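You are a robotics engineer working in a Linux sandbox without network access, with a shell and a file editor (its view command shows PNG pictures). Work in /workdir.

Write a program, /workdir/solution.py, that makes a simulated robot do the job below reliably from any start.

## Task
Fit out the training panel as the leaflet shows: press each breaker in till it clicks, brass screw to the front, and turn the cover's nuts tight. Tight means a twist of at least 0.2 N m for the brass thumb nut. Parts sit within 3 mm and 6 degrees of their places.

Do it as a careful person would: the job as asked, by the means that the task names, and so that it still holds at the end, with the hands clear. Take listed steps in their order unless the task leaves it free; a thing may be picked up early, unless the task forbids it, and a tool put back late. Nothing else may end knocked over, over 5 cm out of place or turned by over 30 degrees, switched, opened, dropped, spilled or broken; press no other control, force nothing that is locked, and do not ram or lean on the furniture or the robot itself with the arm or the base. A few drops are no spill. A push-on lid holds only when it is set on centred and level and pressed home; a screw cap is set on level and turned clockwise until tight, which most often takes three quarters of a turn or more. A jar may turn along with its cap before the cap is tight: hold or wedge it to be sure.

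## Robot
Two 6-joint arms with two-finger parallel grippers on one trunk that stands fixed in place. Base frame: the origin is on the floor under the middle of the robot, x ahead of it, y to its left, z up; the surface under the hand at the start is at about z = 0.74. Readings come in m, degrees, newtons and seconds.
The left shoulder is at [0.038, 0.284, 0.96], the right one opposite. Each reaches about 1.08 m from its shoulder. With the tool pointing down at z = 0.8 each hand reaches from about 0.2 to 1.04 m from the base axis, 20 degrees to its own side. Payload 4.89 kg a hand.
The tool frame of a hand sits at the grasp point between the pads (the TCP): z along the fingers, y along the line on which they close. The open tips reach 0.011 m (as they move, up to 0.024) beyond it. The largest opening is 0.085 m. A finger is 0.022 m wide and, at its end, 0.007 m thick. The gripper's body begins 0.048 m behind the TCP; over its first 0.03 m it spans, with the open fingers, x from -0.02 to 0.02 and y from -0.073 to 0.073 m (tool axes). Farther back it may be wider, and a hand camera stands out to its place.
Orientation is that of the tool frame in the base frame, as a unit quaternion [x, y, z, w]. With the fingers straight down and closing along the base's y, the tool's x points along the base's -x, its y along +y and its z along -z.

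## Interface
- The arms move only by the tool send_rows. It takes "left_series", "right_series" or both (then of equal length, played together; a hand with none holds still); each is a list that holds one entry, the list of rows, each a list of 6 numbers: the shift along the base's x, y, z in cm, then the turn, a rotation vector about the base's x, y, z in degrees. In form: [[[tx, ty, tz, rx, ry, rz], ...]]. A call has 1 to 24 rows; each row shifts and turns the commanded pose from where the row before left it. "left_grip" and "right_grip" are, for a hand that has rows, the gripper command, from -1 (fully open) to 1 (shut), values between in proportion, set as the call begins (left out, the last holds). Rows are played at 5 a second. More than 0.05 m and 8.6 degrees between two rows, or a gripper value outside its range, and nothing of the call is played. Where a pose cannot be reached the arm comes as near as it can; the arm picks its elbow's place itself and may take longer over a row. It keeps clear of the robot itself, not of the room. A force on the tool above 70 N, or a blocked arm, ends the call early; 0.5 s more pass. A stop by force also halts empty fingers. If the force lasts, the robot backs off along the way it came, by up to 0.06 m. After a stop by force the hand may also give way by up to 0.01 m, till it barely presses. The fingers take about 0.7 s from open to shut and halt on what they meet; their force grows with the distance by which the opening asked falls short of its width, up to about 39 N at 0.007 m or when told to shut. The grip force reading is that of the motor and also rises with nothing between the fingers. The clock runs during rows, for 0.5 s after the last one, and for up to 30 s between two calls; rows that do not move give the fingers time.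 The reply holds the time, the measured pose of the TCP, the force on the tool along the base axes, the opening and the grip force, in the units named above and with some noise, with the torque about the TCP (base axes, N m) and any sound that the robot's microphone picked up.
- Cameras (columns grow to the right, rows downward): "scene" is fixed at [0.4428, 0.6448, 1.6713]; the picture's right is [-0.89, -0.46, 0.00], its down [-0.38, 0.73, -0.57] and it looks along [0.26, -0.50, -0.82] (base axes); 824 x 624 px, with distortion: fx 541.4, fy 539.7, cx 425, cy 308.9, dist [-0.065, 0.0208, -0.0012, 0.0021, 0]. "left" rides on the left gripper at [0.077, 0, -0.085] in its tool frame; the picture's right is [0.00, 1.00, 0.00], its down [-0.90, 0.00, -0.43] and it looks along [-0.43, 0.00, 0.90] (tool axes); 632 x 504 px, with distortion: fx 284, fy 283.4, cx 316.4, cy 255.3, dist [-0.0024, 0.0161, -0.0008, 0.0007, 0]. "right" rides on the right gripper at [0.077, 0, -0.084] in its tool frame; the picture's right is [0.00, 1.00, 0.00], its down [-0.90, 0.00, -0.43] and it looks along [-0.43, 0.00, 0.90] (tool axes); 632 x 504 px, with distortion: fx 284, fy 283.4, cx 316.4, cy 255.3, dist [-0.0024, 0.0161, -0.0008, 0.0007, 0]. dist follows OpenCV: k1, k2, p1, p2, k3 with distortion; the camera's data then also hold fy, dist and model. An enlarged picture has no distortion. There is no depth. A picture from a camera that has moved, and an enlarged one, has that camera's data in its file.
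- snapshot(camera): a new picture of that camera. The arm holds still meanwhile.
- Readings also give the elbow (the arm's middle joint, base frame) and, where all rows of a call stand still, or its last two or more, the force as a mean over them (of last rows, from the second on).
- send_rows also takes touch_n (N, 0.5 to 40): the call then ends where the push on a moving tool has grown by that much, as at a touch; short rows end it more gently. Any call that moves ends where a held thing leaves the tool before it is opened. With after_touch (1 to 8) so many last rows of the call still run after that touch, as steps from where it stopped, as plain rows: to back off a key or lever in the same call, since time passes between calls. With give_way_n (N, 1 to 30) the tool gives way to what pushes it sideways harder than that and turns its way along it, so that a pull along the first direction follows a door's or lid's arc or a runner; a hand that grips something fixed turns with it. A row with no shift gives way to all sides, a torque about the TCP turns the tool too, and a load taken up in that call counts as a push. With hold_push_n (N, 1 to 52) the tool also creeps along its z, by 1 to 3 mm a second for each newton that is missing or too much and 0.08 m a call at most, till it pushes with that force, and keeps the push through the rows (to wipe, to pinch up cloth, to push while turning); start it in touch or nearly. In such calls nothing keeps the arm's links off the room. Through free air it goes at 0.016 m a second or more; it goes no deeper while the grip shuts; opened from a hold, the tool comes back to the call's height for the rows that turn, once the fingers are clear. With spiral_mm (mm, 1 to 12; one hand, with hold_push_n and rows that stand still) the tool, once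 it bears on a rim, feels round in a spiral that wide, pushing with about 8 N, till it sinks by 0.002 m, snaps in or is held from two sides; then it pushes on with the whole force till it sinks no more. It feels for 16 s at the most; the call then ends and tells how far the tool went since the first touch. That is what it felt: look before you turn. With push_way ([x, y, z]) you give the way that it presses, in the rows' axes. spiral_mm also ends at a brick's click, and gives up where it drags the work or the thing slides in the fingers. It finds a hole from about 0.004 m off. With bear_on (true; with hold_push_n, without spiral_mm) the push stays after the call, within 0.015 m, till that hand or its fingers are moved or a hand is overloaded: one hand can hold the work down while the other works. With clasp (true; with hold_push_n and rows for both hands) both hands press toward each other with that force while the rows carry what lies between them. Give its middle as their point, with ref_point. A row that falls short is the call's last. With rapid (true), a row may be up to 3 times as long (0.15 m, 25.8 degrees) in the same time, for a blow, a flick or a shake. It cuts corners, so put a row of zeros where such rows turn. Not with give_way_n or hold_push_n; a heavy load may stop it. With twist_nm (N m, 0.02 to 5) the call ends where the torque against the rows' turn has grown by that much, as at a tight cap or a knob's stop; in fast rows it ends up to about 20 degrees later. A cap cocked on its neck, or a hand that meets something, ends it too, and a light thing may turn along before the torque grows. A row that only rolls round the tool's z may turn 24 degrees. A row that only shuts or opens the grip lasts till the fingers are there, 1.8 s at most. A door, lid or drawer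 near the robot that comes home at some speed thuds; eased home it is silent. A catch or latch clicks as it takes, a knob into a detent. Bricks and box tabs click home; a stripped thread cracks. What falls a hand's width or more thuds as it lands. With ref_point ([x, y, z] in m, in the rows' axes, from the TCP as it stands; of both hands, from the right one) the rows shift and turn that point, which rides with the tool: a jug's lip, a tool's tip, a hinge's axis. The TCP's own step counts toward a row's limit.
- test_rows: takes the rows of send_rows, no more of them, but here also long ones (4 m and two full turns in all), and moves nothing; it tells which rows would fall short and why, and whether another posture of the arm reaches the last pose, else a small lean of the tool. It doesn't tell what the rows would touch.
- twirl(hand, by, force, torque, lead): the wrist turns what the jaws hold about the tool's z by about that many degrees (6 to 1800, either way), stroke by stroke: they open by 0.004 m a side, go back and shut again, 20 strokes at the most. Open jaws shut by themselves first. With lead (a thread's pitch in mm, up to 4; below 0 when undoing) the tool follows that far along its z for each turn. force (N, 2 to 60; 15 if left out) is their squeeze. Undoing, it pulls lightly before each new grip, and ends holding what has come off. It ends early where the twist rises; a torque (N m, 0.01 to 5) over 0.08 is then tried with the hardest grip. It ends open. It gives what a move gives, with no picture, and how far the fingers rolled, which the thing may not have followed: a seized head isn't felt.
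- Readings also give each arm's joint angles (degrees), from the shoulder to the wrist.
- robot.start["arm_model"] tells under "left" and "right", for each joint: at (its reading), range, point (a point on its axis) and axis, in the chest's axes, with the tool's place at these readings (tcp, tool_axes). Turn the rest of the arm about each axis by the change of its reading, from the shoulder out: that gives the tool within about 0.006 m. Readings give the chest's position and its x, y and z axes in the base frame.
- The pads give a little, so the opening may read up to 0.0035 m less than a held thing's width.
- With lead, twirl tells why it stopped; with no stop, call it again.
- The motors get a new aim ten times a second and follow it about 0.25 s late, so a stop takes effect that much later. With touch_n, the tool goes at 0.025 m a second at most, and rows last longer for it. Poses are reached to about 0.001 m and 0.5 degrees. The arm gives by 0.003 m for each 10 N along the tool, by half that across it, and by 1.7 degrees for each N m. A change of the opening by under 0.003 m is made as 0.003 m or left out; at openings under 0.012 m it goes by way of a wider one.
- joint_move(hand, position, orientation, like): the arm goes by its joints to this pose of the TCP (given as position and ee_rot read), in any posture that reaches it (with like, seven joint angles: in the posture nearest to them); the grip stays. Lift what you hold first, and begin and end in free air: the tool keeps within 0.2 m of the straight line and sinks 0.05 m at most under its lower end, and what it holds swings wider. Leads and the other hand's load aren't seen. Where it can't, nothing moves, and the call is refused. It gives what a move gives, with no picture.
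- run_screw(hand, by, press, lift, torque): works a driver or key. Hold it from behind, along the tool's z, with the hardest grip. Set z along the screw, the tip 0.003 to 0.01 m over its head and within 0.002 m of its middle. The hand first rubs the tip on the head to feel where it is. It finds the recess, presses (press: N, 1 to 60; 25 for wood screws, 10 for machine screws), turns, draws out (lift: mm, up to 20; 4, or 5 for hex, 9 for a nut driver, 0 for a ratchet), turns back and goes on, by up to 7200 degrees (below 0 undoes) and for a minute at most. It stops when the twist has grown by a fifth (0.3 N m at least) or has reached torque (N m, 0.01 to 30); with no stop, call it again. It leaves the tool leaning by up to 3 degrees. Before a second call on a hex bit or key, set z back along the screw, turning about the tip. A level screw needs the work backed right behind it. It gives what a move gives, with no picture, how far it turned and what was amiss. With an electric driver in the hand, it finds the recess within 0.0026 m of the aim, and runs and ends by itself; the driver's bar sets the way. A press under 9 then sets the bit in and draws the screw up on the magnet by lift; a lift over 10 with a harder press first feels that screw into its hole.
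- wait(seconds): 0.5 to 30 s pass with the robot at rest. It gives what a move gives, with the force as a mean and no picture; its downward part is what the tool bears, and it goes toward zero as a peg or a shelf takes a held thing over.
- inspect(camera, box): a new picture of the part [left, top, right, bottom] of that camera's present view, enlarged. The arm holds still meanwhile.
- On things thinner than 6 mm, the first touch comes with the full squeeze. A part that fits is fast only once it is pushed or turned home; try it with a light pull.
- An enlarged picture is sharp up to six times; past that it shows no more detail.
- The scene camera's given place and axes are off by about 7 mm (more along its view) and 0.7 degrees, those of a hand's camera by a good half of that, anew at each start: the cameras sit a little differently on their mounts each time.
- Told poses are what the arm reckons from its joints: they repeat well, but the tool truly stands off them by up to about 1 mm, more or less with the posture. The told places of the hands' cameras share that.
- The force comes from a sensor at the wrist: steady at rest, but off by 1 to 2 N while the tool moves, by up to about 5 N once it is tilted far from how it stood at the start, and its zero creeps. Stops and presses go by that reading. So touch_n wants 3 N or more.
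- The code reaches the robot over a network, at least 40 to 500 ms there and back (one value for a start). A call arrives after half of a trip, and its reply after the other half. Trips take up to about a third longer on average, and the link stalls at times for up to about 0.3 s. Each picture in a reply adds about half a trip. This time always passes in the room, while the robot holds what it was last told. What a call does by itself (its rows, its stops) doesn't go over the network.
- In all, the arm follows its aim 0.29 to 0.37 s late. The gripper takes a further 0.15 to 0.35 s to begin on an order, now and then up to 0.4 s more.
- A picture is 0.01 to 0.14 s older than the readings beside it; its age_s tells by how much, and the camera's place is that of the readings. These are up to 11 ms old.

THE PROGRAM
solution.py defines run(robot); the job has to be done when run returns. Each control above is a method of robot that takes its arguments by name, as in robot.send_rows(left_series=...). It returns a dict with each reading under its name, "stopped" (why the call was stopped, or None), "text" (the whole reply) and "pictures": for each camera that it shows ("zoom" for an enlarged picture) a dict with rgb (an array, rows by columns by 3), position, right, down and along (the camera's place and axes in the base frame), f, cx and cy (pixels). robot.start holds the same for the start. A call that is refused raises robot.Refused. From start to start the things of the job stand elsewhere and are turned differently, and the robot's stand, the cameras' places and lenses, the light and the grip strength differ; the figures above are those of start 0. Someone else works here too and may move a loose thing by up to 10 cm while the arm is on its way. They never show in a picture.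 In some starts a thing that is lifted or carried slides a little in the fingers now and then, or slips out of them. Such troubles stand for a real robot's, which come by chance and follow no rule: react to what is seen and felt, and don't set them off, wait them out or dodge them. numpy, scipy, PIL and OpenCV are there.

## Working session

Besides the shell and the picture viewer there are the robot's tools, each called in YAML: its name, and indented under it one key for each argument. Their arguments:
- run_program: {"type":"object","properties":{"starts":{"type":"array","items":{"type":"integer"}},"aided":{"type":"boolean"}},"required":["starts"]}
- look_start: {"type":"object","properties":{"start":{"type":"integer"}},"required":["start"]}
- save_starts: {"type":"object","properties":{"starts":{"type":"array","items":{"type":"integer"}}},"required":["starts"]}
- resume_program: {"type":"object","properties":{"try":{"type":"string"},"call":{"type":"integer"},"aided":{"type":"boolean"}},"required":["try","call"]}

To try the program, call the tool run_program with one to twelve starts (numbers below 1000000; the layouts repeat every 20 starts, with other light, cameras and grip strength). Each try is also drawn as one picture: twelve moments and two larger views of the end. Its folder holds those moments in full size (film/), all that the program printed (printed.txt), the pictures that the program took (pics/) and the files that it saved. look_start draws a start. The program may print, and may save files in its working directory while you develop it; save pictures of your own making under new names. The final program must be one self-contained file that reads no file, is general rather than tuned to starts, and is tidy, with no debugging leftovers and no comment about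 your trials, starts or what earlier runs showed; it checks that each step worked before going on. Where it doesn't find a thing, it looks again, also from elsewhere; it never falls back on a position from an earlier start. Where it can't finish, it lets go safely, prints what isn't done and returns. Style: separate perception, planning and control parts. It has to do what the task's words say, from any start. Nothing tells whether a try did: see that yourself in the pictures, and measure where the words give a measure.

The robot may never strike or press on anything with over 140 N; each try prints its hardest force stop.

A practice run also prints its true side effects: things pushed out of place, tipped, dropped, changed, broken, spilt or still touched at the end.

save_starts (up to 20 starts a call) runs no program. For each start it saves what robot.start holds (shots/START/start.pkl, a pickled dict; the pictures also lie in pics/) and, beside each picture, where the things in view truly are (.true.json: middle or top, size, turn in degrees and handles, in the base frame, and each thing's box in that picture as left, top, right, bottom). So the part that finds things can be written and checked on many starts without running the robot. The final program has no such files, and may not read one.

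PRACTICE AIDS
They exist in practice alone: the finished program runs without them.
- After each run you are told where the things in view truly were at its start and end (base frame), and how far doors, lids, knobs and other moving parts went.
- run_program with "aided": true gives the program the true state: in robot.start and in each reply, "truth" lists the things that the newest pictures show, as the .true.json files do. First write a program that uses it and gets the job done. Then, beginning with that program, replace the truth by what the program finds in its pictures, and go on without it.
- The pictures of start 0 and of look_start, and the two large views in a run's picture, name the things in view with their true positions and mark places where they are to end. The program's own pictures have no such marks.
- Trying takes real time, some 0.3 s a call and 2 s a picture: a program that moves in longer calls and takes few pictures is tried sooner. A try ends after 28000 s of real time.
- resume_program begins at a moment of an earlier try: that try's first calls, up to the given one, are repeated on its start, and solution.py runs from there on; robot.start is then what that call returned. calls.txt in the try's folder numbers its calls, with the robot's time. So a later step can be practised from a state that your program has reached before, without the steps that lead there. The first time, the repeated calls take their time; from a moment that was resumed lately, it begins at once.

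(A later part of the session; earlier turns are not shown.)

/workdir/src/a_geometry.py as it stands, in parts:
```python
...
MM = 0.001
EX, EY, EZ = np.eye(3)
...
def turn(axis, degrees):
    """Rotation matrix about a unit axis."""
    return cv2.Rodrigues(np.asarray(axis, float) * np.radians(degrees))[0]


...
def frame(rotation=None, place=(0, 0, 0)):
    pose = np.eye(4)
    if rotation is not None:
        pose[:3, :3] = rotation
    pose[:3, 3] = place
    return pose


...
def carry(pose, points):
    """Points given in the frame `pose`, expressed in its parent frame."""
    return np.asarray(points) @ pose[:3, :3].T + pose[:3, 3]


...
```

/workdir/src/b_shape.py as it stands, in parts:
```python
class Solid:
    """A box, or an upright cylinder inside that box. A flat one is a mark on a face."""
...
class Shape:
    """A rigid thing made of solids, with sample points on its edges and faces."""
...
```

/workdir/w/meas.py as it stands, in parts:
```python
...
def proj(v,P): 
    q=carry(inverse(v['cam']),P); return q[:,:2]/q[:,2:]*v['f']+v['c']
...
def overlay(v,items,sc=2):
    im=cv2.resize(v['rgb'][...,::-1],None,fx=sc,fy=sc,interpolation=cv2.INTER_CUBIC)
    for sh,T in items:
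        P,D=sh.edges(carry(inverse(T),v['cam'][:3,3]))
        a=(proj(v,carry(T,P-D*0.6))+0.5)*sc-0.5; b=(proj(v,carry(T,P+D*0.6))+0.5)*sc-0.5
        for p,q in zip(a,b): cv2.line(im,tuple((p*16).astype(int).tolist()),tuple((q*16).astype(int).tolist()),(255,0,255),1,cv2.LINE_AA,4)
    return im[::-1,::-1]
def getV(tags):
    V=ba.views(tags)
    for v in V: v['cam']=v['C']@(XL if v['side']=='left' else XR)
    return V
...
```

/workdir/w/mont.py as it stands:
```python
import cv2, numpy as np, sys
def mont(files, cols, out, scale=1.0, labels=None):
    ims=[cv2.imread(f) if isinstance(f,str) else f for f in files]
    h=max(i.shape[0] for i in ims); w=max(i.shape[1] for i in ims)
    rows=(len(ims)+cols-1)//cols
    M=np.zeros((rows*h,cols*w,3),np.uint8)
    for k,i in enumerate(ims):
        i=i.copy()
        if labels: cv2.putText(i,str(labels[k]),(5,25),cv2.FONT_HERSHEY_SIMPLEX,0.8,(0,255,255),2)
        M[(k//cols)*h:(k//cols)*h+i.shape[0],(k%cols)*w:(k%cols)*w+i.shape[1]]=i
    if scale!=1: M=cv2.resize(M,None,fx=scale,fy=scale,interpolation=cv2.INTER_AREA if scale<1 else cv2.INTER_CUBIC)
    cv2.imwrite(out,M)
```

run_program:
  starts: [3]

```text
start 3: the program ran to its end; ended at 306 s after 96 calls; force stops 0; side effects: none; picture: runs/007_start3/film.png
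truly, at the start (base frame, m): training panel middle [0.625, 0.07, 0.776], turned -90.0 degrees; neutral bar middle [0.598, 0.329, 0.762], turned 2.0 degrees; ground bar middle [0.56, 0.265, 0.762], turned 7.0 degrees; panel cover middle [0.668, 0.444, 0.774], turned 2.0 degrees; main breaker middle [0.691, -0.199, 0.775], turned 152.0 degrees; twenty amp breaker middle [0.57, -0.262, 0.783], turned -79.0 degrees; fifteen amp breaker middle [0.706, -0.336, 0.783], turned -79.0 degrees; ground fault breaker middle [0.707, -0.397, 0.761], turned 152.0 degrees; fifteen amp breaker middle [0.696, -0.281, 0.783], turned -79.0 degrees; twenty amp breaker middle [0.589, -0.364, 0.783], turned -79.0 degrees; twenty amp breaker middle [0.56, -0.211, 0.783], turned -79.0 degrees; ground fault breaker middle [0.58, -0.313, 0.783], turned -79.0 degrees; fifteen amp breaker middle [0.599, -0.416, 0.783], turned -79.0 degrees; brass thumb nut middle [0.708, 0.311, 0.759], turned -88.0 degrees; brass thumb nut middle [0.767, 0.309, 0.759], turned -28.0 degrees; panel leaflet middle [0.938, 0.055, 0.873], turned -90.0 degrees
truly, at the end (base frame, m): training panel middle [0.625, 0.07, 0.776], turned -90.0 degrees; neutral bar middle [0.687, 0.152, 0.761], turned -90.0 degrees; ground bar middle [0.56, 0.265, 0.762], turned 7.0 degrees; panel cover middle [0.625, 0.07, 0.812], turned -90.0 degrees; main breaker middle [0.691, -0.199, 0.775], turned 155.0 degrees; twenty amp breaker middle [0.57, -0.262, 0.783], turned -79.0 degrees; fifteen amp breaker middle [0.706, -0.336, 0.783], turned -79.0 degrees; ground fault breaker middle [0.707, -0.397, 0.761], turned 160.0 degrees; fifteen amp breaker middle [0.696, -0.281, 0.783], turned -79.0 degrees; twenty amp breaker middle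 [0.589, -0.364, 0.783], turned -79.0 degrees; twenty amp breaker middle [0.625, 0.154, 0.784], turned -90.0 degrees; ground fault breaker middle [0.58, -0.313, 0.783], turned -79.0 degrees; fifteen amp breaker middle [0.599, -0.416, 0.783], turned -79.0 degrees; brass thumb nut middle [0.563, 0.07, 0.809], turned -115.0 degrees; brass thumb nut middle [0.767, 0.309, 0.759], turned -28.0 degrees; breaker board middle [0.64, -0.302, 0.744], turned -79.0 degrees
0.08  0.14] 0.034 43.7 None [] []
cover lifted 91.9 pos [-373.74   43.42  173.6 ] F [ 0.6 -0.2 -3.8] T [0.05 0.08 0.  ] 0.034 44.1 None [] []
  err [-0.1  -0.4  -0.18  0.08 -0.24  0.41]
cover touch 103.6 pos [-0.3 -0.3 94.2] F [-0.3 -0.2 -0.8] T [ 0.03 -0.21  0.01] 0.034 43.9 stopped in row 15 (left hand): the force on the tool changed by as much as was asked; the commanded pose now lies on the row's line, as far along as the tool got ["stopped in row 15 (left hand): the force on the tool changed by as much as was asked; the commanded pose now lies on the row's line, as far along as the tool got"] []
  want z 90.37871938950015
cover push 105.0 pos [-0.1 -0.1 94.1] F [ 0.9  0.3 -0.8] T [-0.34 -0.12  0.08] 0.034 43.6 None [] []
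cover push 106.4 pos [ 0.   0.1 94.1] F [-1.2  0.5  3.6] T [-0.11 -0.29  0.  ] 0.034 44.2 None [] []
cover open 108.7 pos [ 0.1 -0.  94.2] F [ 0.2 -0.2  0.1] T [0.03 0.02 0.  ] 0.0552 0.0 None [] []
  err [-0.4   0.   -0.33 -0.34 -0.34  0.34]
nut at 120.2 pos [-241.08   84.14   41.9 ] F [ 0.  -0.2  0.7] T [0.05 0.   0.01] 0.0452 0.1 None [] []
nut grip 122.4 pos [-241.18   84.14   42.  ] F [-0.2  0.   0.7] T [ 0.01 -0.01  0.01] 0.026 43.9 None [] []
nut lifted 124.9 pos [-240.68   83.24  161.7 ] F [ 0.3  0.1 -0.4] T [-0.02  0.04 -0.01] 0.026 44.1 None [] []
  err [-0.6   0.39 -0.63  0.11  0.23 -0.23]
nut touch 134.9 pos [ -0.39 -61.9   98.2 ] F [ 0.9 -0.2  0.3] T [ 0.   -0.01  0.01] 0.026 43.5 stopped in row 11 (left hand): the force on the tool changed by as much as was asked; the commanded pose now lies on the row's line, as far along as the tool got ["stopped in row 11 (left hand): the force on the tool changed by as much as was asked; the commanded pose now lies on the row's line, as far along as the tool got"] []
  want z 91.03472626391749
twirl 201.6 pos [  0.11 -62.6   96.7 ] F [ 0.3 -0.2  0.4] T [0.02 0.06 0.01] 0.0388 0.0 None ['fingers rolled: 1070.0', 'strokes: 7'] ['fingers rolled', 'strokes']
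twirl 266.0 pos [ -0.29 -62.4   94.1 ] F [ 0.2 -0.1  0.4] T [0.03 0.04 0.02] 0.0388 0.0 None ['fingers rolled: 900.0', 'strokes: 6'] ['fingers rolled', 'strokes']
twirl 302.3 pos [  0.01 -61.5   93.3 ] F [ 0.7 -0.3  0.3] T [0.03 0.1  0.01] 0.0384 0.0 the twist at the wrist rose to the torque asked for ['fingers rolled: 239.0', 'strokes: 4', 'stopped: the twist at the wrist rose to the torque asked for'] ['fingers rolled', 'strokes']
nut open 304.1 pos [  0.01 -61.5   93.3 ] F [ 0.4 -0.3  0. ] T [0.03 0.06 0.01] 0.0412 0.0 None [] []
```

```bash
cd /workdir; head -48 runs/007_start3/printed.txt | cut -c1-260
```

```text
  err [-0.2   1.    0.31  0.58 -0.22  0.17]
bar at 8.7 pos [-258.84  -27.64   50.2 ] F [ 0.3 -0.2 -0.1] T [0.05 0.04 0.02] 0.0304 0.0 None [] []
bar grip 10.3 pos [-258.94  -27.54   50.1 ] F [ 0.   0.1 -0.2] T [0.03 0.   0.02] 0.01 43.9 None [] []
bar lifted 12.6 pos [-258.74  -27.64  169.6 ] F [-0.1  0.  -1. ] T [ 0.01 -0.02  0.  ] 0.01 44.4 None [] []
  err [ 0.31 -0.19  0.41  0.16 -0.16 -0.16]
bar touch 19.4 pos [-81.81  62.21  61.2 ] F [ 0.   0.4 -1. ] T [-0.05  0.06  0.01] 0.01 44.0 stopped in row 7 (left hand): the force on the tool changed by as much as was asked; the commanded pose now lies on the row's line, as far along as the tool got ["stop
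  want z 48.99215163828886
bar push 20.7 pos [-81.91  62.21  60.1 ] F [ 0.1  0.1 -0.6] T [-0.01  0.04  0.01] 0.01 43.6 None [] []
bar push 22.1 pos [-81.71  62.11  58.9 ] F [-0.1  0.3 -0.6] T [-0.04 -0.02  0.03] 0.01 44.2 None [] []
bar push 23.4 pos [-81.71  62.11  58.7 ] F [-0.2  0.1 -0.5] T [-0.02 -0.04  0.02] 0.01 43.5 None [] []
bar open 25.7 pos [-81.91  62.11  61.6 ] F [ 0.5 -0.3 -0.4] T [0.04 0.06 0.02] 0.02 0.1 None [] []
  err [-0.3  -0.3   0.27  0.    0.   -0.03]
brk at 40.0 pos [281.41 -66.69  78.7 ] F [ 0.  -0.3  0.1] T [ 0.04 -0.01  0.01] 0.0604 0.0 None [] []
brk grip 42.2 pos [281.31 -66.49  78.8 ] F [0.1 0.  0. ] T [ 0.01  0.01 -0.01] 0.042 43.5 None [] []
brk lifted 44.7 pos [281.11 -67.19 199.1 ] F [-0.2 -0.1 -1.4] T [ 0.02 -0.04  0.01] 0.042 43.1 None [] []
  err [ 0.02  0.2   0.37  0.16  0.   -0.24]
brk touch 55.0 pos [-84.     0.42  81.4 ] F [ 0.3 -0.2  0.5] T [ 0.02 -0.02  0.01] 0.042 43.2 stopped in row 15 (right hand): the force on the tool changed by as much as was asked; the commanded pose now lies on the row's line, as far along as the tool got ["s
  want z 79.92706919908358
brk push 56.3 pos [-84.     0.42  81.4 ] F [ 0.1 -0.1  2.5] T [-0.02  0.01  0.02] 0.042 43.0 None [] []
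brk push 57.7 pos [-84.1    0.52  81.3 ] F [-0.3 -0.2  4.5] T [-0.04  0.    0.03] 0.042 43.6 None [] []
brk push 59.0 pos [-84.1    0.52  81.3 ] F [-0.2 -0.5  4.4] T [0.   0.01 0.04] 0.042 43.7 None [] []
brk push 60.3 pos [-84.1    0.62  81.3 ] F [-0.5 -0.8  6.3] T [-0.03  0.04  0.05] 0.042 43.2 None [] []
brk push 61.7 pos [-84.2    0.72  81.3 ] F [-1.  -1.1  8.3] T [-0.07  0.04  0.06] 0.042 43.7 None [] []
brk push 63.0 pos [-84.     0.52  81.2 ] F [-0.1 -0.4  9.7] T [-0.02 -0.02  0.05] 0.042 43.6 None [] []
brk push 64.3 pos [-84.2    0.82  81.2 ] F [-1.6 -1.6 11.9] T [-0.07  0.02  0.06] 0.042 43.7 None [] []
brk push 65.7 pos [-84.1    0.72  81.2 ] F [-0.6 -0.8 13.5] T [-0.1   0.02  0.05] 0.042 43.9 None [] []
brk push 67.0 pos [-84.     0.72  81.1 ] F [-0.6 -1.1 15.5] T [-0.07  0.06  0.05] 0.042 43.7 None [] []
brk push 68.3 pos [-83.6    0.62  80.1 ] F [-0.9 -1.7 16.1] T [-0.15  0.12  0.05] 0.042 43.5 None ['heard: snap'] ['heard']
brk push 69.7 pos [-83.6    0.62  80.1 ] F [-2.9 -5.4 18.3] T [-0.12  0.1   0.06] 0.042 43.6 None [] []
brk push 71.0 pos [-83.6    0.72  80.1 ] F [-3.2 -5.9 20.1] T [-0.13  0.11  0.05] 0.042 43.6 None [] []
pull 72.2 pos [-83.6    0.62  80.1 ] F [ 0.5 -2.5  2.8] T [-0.01 -0.05  0.07] 0.042 43.3 None [] []
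brk open 73.9 pos [-83.6    0.62  80.1 ] F [0.  0.3 0.2] T [-0.03  0.    0.02] 0.0552 0.1 None [] []
  err [ 0.3   0.8   0.02  0.11  0.35 -0.1 ]
cover at 87.2 pos [-373.24   43.22   52.8 ] F [-0.3 -0.2  0.2] T [ 0.03 -0.05  0.01] 0.0548 0.1 None [] []
cover grip 89.3 pos [-373.34   43.22   52.8 ] F [-1.  -0.2  1.7] T [ 0.11 -0.08  0.14] 0.034 43.7 None [] []
cover lifted 91.9 pos [-373.74   43.42  173.6 ] F [ 0.6 -0.2 -3.8] T [0.05 0.08 0.  ] 0.034 44.1 None [] []
  err [-0.1  -0.4  -0.18  0.08 -0.24  0.41]
cover touch 103.6 pos [-0.3 -0.3 94.2] F [-0.3 -0.2 -0.8] T [ 0.03 -0.21  0.01] 0.034 43.9 stopped in row 15 (left hand): the force on the tool changed by as much as was asked; the commanded pose now lies on the row's line, as far along as the tool got ["stopp
  want z 90.37871938950015
cover push 105.0 pos [-0.1 -0.1 94.1] F [ 0.9  0.3 -0.8] T [-0.34 -0.12  0.08] 0.034 43.6 None [] []
cover push 106.4 pos [ 0.   0.1 94.1] F [-1.2  0.5  3.6] T [-0.11 -0.29  0.  ] 0.034 44.2 None [] []
cover open 108.7 pos [ 0.1 -0.  94.2] F [ 0.2 -0.2  0.1] T [0.03 0.02 0.  ] 0.0552 0.0 None [] []
  err [-0.4   0.   -0.33 -0.34 -0.34  0.34]
nut at 120.2 pos [-241.08   84.14   41.9 ] F [ 0.  -0.2  0.7] T [0.05 0.   0.01] 0.0452 0.1 None [] []
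nut grip 122.4 pos [-241.18   84.14   42.  ] F [-0.2  0.   0.7] T [ 0.01 -0.01  0.01] 0.026 43.9 None [] []
nut lifted 124.9 pos [-240.68   83.24  161.7 ] F [ 0.3  0.1 -0.4] T [-0.02  0.04 -0.01] 0.026 44.1 None [] []
  err [-0.6   0.39 -0.63  0.11  0.23 -0.23]
nut touch 134.9 pos [ -0.39 -61.9   98.2 ] F [ 0.9 -0.2  0.3] T [ 0.   -0.01  0.01] 0.026 43.5 stopped in row 11 (left hand): the force on the tool changed by as much as was asked; the commanded pose now lies on the row's line, as far along as the tool got ["s
```

```bash
cd /workdir
cd w;  python3 -c "
from mont import *
import pickle
L=pickle.load(open('../runs/007_start3/log.pkl','rb'))
print([(i,l[0]) for i,l in enumerate(L)])
ims=[list(l[2]['pictures'].values())[0]['rgb'][::-1,::-1,::-1] for l in L]
mont([ims[i] for i in (0,2,4,6,9,10)],3,'a.png',scale=0.85)
"
```

```text
[(0, 'bar'), (1, 'bardone'), (2, 'brk'), (3, 'brkdone'), (4, 'cover'), (5, 'coverdone'), (6, 'nut'), (7, 'twirl'), (8, 'twirl'), (9, 'twirl'), (10, 'nutdone')]
```

View /workdir/w/a.png

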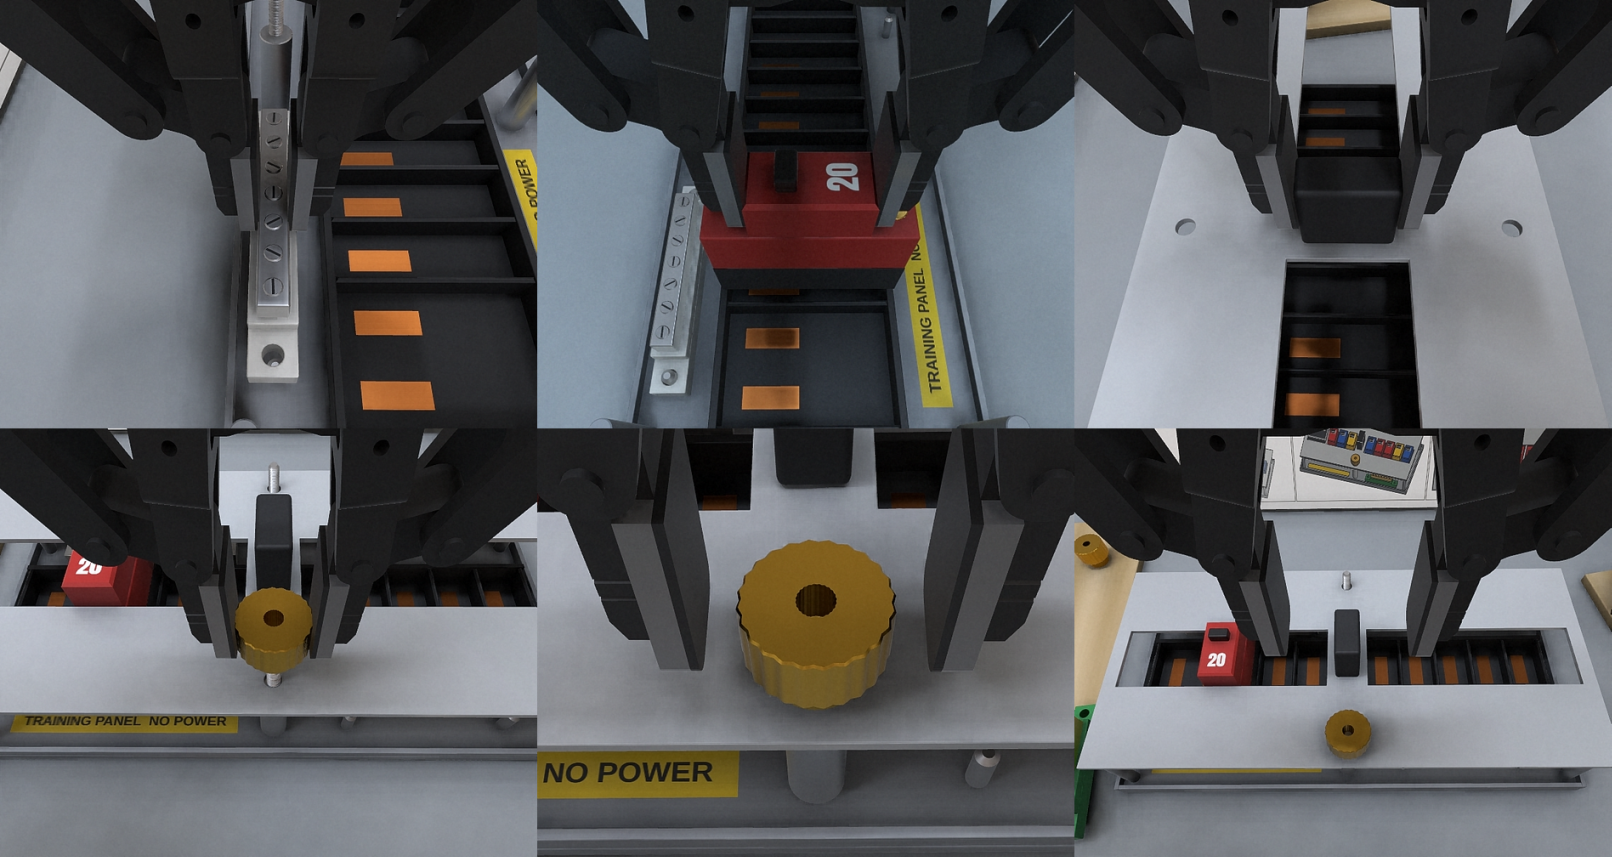

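```bash
cd /workdir
cd w; cat > col.py <<'E'
from meas import *
import json
rows={}
for i in range(20):
    d=pickle.load(open(f'../shots/{i}/start.pkl','rb')); th={}
    for c in ['scene','left','right']:
        for t in json.load(open(f'../shots/{i}/pics/000_{c}.true.json'))['things']: th[(t['name'],tuple(t['centre']))]=t
    for c in ('left','right'):
        p=d['pictures'][c]; v=dict(cam=frame(np.array([p['right'],p['down'],p['along']]).T,p['position']),f=p['f'],c=np.array([p['cx'],p['cy']]))
        im=p['rgb'].astype(float); px=im[70:300].reshape(-1,3)
        ok=(px.max(1)-px.min(1)<0.3*px.max(1))&(px.mean(1)>50); ref=np.median(px[ok],0)
        rows.setdefault('ref',[]).append(ref)
        def add(k,T,pts):
            for q in proj(v,carry(T,np.array(pts)*MM)):
                x,y=np.round(q).astype(int)
                if 3<x<628 and 3<y<300: rows.setdefault(k,[]).append(np.median(im[y-1:y+2,x-1:x+2].reshape(-1,3),0)/ref)
        for t in th.values():
            if t['tilt']: continue
            T=frame(turn(EZ,t['yaw']),[*t['centre'][:2],t['foot_top_z'][0]]); n=t['name']
            if n=='training panel':
                add('copper',T,[(28*k,17,10) for k in (-4,-2,2,4)]); add('tray',T,[(28*k,-15,10) for k in (-4,-2,2,4)]); add('label',T,[(-80,-60,8),(-50,-60,8)]); add('pgrey',T,[(80,60,8)])
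            elif n=='panel cover': add('cover',T,[(x,y,3) for x in (-100,100) for y in (-50,50)])
            elif n=='brass thumb nut': add('nut',T,[(6,0,21),(-6,0,21),(0,6,21)])
            elif n=='neutral bar': add('white',T,[(47,0,10),(-47,0,10),(0,0,20)])
            elif n=='ground bar': add('green',T,[(42,0,10),(-42,0,10)]); add('strip',T,[(0,0,25)])
            elif n=='breaker board': add('wood',T,[(x,y,9) for x,y in ((0,0),(60,0),(-60,0))])
            elif 'breaker' in n: add(n[:7],T,[(0,29,45),(0,0,61)])
for k,a in rows.items():
    a=np.array(a)
    if k=='ref': print(k,np.percentile(a.mean(1),[0,50,100]),np.percentile(a[:,0]/a[:,2],[0,50,100]),np.percentile(a[:,1]/a[:,2],[0,50,100])); continue
    hsv=cv2.cvtColor(a[None].astype(np.float32),cv2.COLOR_RGB2HSV)[0]; hsv[:,0]=(hsv[:,0]+60)%360-60
    print(k.ljust(8),len(a),'H',np.percentile(hsv[:,0],[10,25,50,75,90]).round(),'S',np.percentile(hsv[:,1],[10,25,50,75,90]).round(2),'V',np.percentile(hsv[:,2],[10,25,50,75,90]).round(2))
mont([cv2.imread(f'../shots/{i}/pics/000_{c}.png')[:400][::-1,::-1] for i,c in zip(range(4,16),['left','right']*6)],4,'a.png',scale=0.65)
E
python3 col.py
```

```text
ref [107.    136.083 181.333] [0.9   0.978 1.13 ] [0.944 0.993 1.062]
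copper   92 H [15. 22. 23. 25. 31.] S [0.12 0.46 0.64 0.7  0.72] V [0.34 0.64 0.85 1.04 1.49]
tray     96 H [-36. -18.  28. 240. 277.] S [0.01 0.02 0.03 0.05 0.07] V [0.32 0.34 0.38 0.4  0.44]
white    52 H [10. 23. 31. 35. 39.] S [0.03 0.05 0.08 0.1  0.15] V [0.84 1.01 1.2  1.37 1.46]
label    57 H [46. 47. 48. 49. 50.] S [0.5  0.61 0.66 0.71 0.73] V [0.93 1.15 1.35 1.51 1.6 ]
pgrey    23 H [216. 229. 241. 268. 270.] S [0.01 0.01 0.02 0.04 0.07] V [0.94 0.98 1.05 1.12 1.39]
twenty   123 H [-4.  1.  2.  3.  4.] S [0.49 0.56 0.63 0.7  0.74] V [0.7  1.07 1.18 1.35 1.52]
ground   45 H [41. 43. 44. 44. 45.] S [0.52 0.58 0.71 0.75 0.8 ] V [0.86 1.31 1.49 1.61 1.8 ]
fifteen  42 H [220. 221. 223. 224. 226.] S [0.32 0.48 0.59 0.63 0.65] V [0.66 1.01 1.21 1.41 1.46]
wood     69 H [ 4. 15. 34. 36. 38.] S [0.32 0.35 0.4  0.62 0.68] V [0.99 1.05 1.12 1.25 1.38]
green    32 H [ 95.  99. 119. 127. 133.] S [0.36 0.38 0.43 0.52 0.66] V [0.32 0.44 0.79 0.94 0.98]
strip    15 H [35. 36. 39. 42. 46.] S [0.2  0.25 0.37 0.39 0.42] V [1.02 1.04 1.24 1.42 1.52]
cover    38 H [-28.  -8.  13.  35. 109.] S [0.01 0.01 0.02 0.02 0.02] V [1.26 1.28 1.3  1.34 1.37]
nut      21 H [37. 37. 39. 39. 40.] S [0.5  0.71 0.75 0.76 0.78] V [0.91 0.94 1.02 1.04 1.14]
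main br  14 H [ -9.  10.  34. 240. 258.] S [0.02 0.03 0.04 0.07 0.11] V [0.42 0.51 0.59 0.86 1.23]
```

View /workdir/w/a.png

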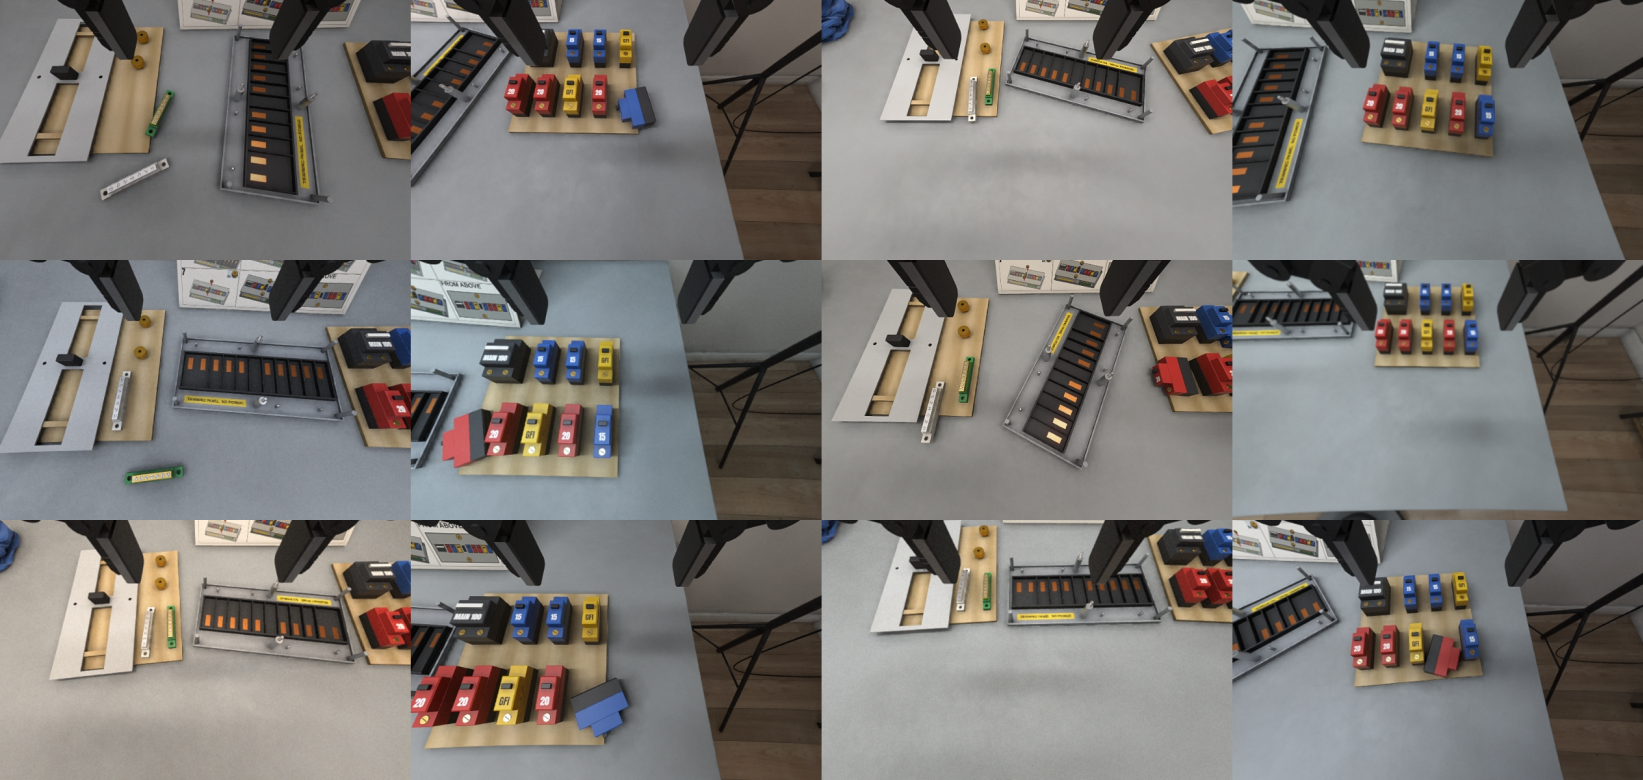

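```bash
cd /workdir
cd w; cat > meas3.py <<'E'
from meas import *
import meas
L=pickle.load(open('../runs/003_start3/log.pkl','rb'))
ba.LG=L; v=getV(['leaf'])[0]
px=np.array([[46,65],[603,69],[600,472],[42,459]],float); px=np.array([631,503])-px
obj=np.array([[-210,297,0],[210,297,0],[210,0,0],[-210,0,0]])*MM
def P(x): return frame(turn(EZ,x[3])@turn(EX,x[4]),x[:3])
s=least_squares(lambda x:(proj(v,carry(P(x),obj*[1,x[5],1]))-px).ravel(),[0.84,0.055,0.742,-90,63,1]); print(s.x,s.fun.round(1))
H=cv2.getPerspectiveTransform(px.astype(np.float32),np.float32([[0,0],[840,0],[840,594],[0,594]]))
a=cv2.warpPerspective(v['rgb'][...,::-1],H,(840,594),flags=cv2.INTER_CUBIC)
g=a.mean(2); from scipy.signal import find_peaks
print('cols',[(p/2-210) for p in find_peaks(-np.median(g[70:580],0),prominence=12)[0]],'rows',[(297-p/2) for p in find_peaks(-np.median(g[:,30:810],1),prominence=12)[0]])
hsv=cv2.cvtColor(a,cv2.COLOR_BGR2HSV); m=((hsv[...,1]>110)&(hsv[...,2]>50)).astype(np.uint8); m[:420]=0; m[:,:560]=0
n,lab,st,c=cv2.connectedComponentsWithStats(m,connectivity=4)
for k in range(1,n):
    if st[k,4]>60: print('blob',c[k,0]/2-210,297-c[k,1]/2,st[k,2:4]/2)
print('cell cols',[(p/2+70) for p in find_peaks(-np.median(g[450:480,560:],0),prominence=8)[0]],'rows',[(87-p/2) for p in find_peaks(-np.median(g[420:,700:810],1),prominence=8)[0]])
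def tip(w): return np.sqrt(57.5**2-(w/2-5.7)**2)-33
def gripper(w):
    t=tip(w); h=w/2; s=[]
    for k in (1,-1):
        Y=lambda a,b: tuple(sorted((k*a,k*b)))
        s+=[Solid((-11,11),Y(h,h+7.5),(t-38,t),'d'),Solid((-8,8),Y(h+7.5,h+15),(t-38,t-7),'d'),Solid((-14,14),Y(h,h+22),(t-46,t-36),'d'),Solid((-20,20),Y(h,h+32),(-48,t-42),'d')]
    return Shape(s+[Solid((-20,20),(-73,73),(-78,-48),'d')])
ba.LG=pickle.load(open('../runs/007_start3/log.pkl','rb'))
out=[]
for tag,w in (('bar',10),('twirl',38.8),('coverdone',55.2)):
    v=getV([tag])[0]; v['rgb']=(255*(v['rgb']/255.)**0.6).astype(np.uint8); out.append(overlay(v,[(gripper(w),v['T'])],1))
mont([cv2.resize(a,(632,447))]+out,2,'a.png')
E
python3 meas3.py
```

```text
[  0.842   0.056   0.744 -90.184  60.312   1.01 ] [ 0.3  0.   0.3 -0.  -0.3 -0.1 -0.3  0.1]
cols [np.float64(-201.0), np.float64(-157.0), np.float64(-129.5), np.float64(-115.0), np.float64(-106.0), np.float64(-68.0), np.float64(-66.5), np.float64(-37.0), np.float64(-17.0), np.float64(2.5), np.float64(28.0), np.float64(66.5), np.float64(68.0), np.float64(103.5), np.float64(132.0), np.float64(167.0), np.float64(200.5)] rows [np.float64(267.0), np.float64(211.5), np.float64(181.5), np.float64(180.0), np.float64(115.5), np.float64(94.5), np.float64(93.0), np.float64(53.0), np.float64(44.5), np.float64(7.5), np.float64(2.0)]
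blob 134.12888888888887 67.63333333333333 [8.5 9. ]
blob 123.85026737967917 44.85962566844921 [ 7.5 15. ]
blob 103.45013477088946 44.6576819407008 [ 8.  14.5]
blob 113.67771084337352 44.31174698795181 [ 7.  14.5]
blob 144.62034383954153 44.4942693409742 [ 7.5 14.5]
blob 154.69354838709677 44.55571847507332 [ 7.  14.5]
blob 164.92622950819674 44.57513661202185 [ 7.5 14.5]
blob 175.288 44.613333333333344 [ 8.  14.5]
blob 185.34302325581393 50.55232558139534 [7. 4.]
blob 185.5115207373272 42.08525345622121 [6.5 9.5]
blob 134.2866972477064 22.355504587155963 [9. 9.]
cell cols [np.float64(74.0), np.float64(136.0), np.float64(194.5), np.float64(199.0), np.float64(200.5)] rows [np.float64(73.5), np.float64(52.5), np.float64(47.5), np.float64(37.5), np.float64(18.5), np.float64(16.5), np.float64(9.5), np.float64(7.5), np.float64(2.5)]
```

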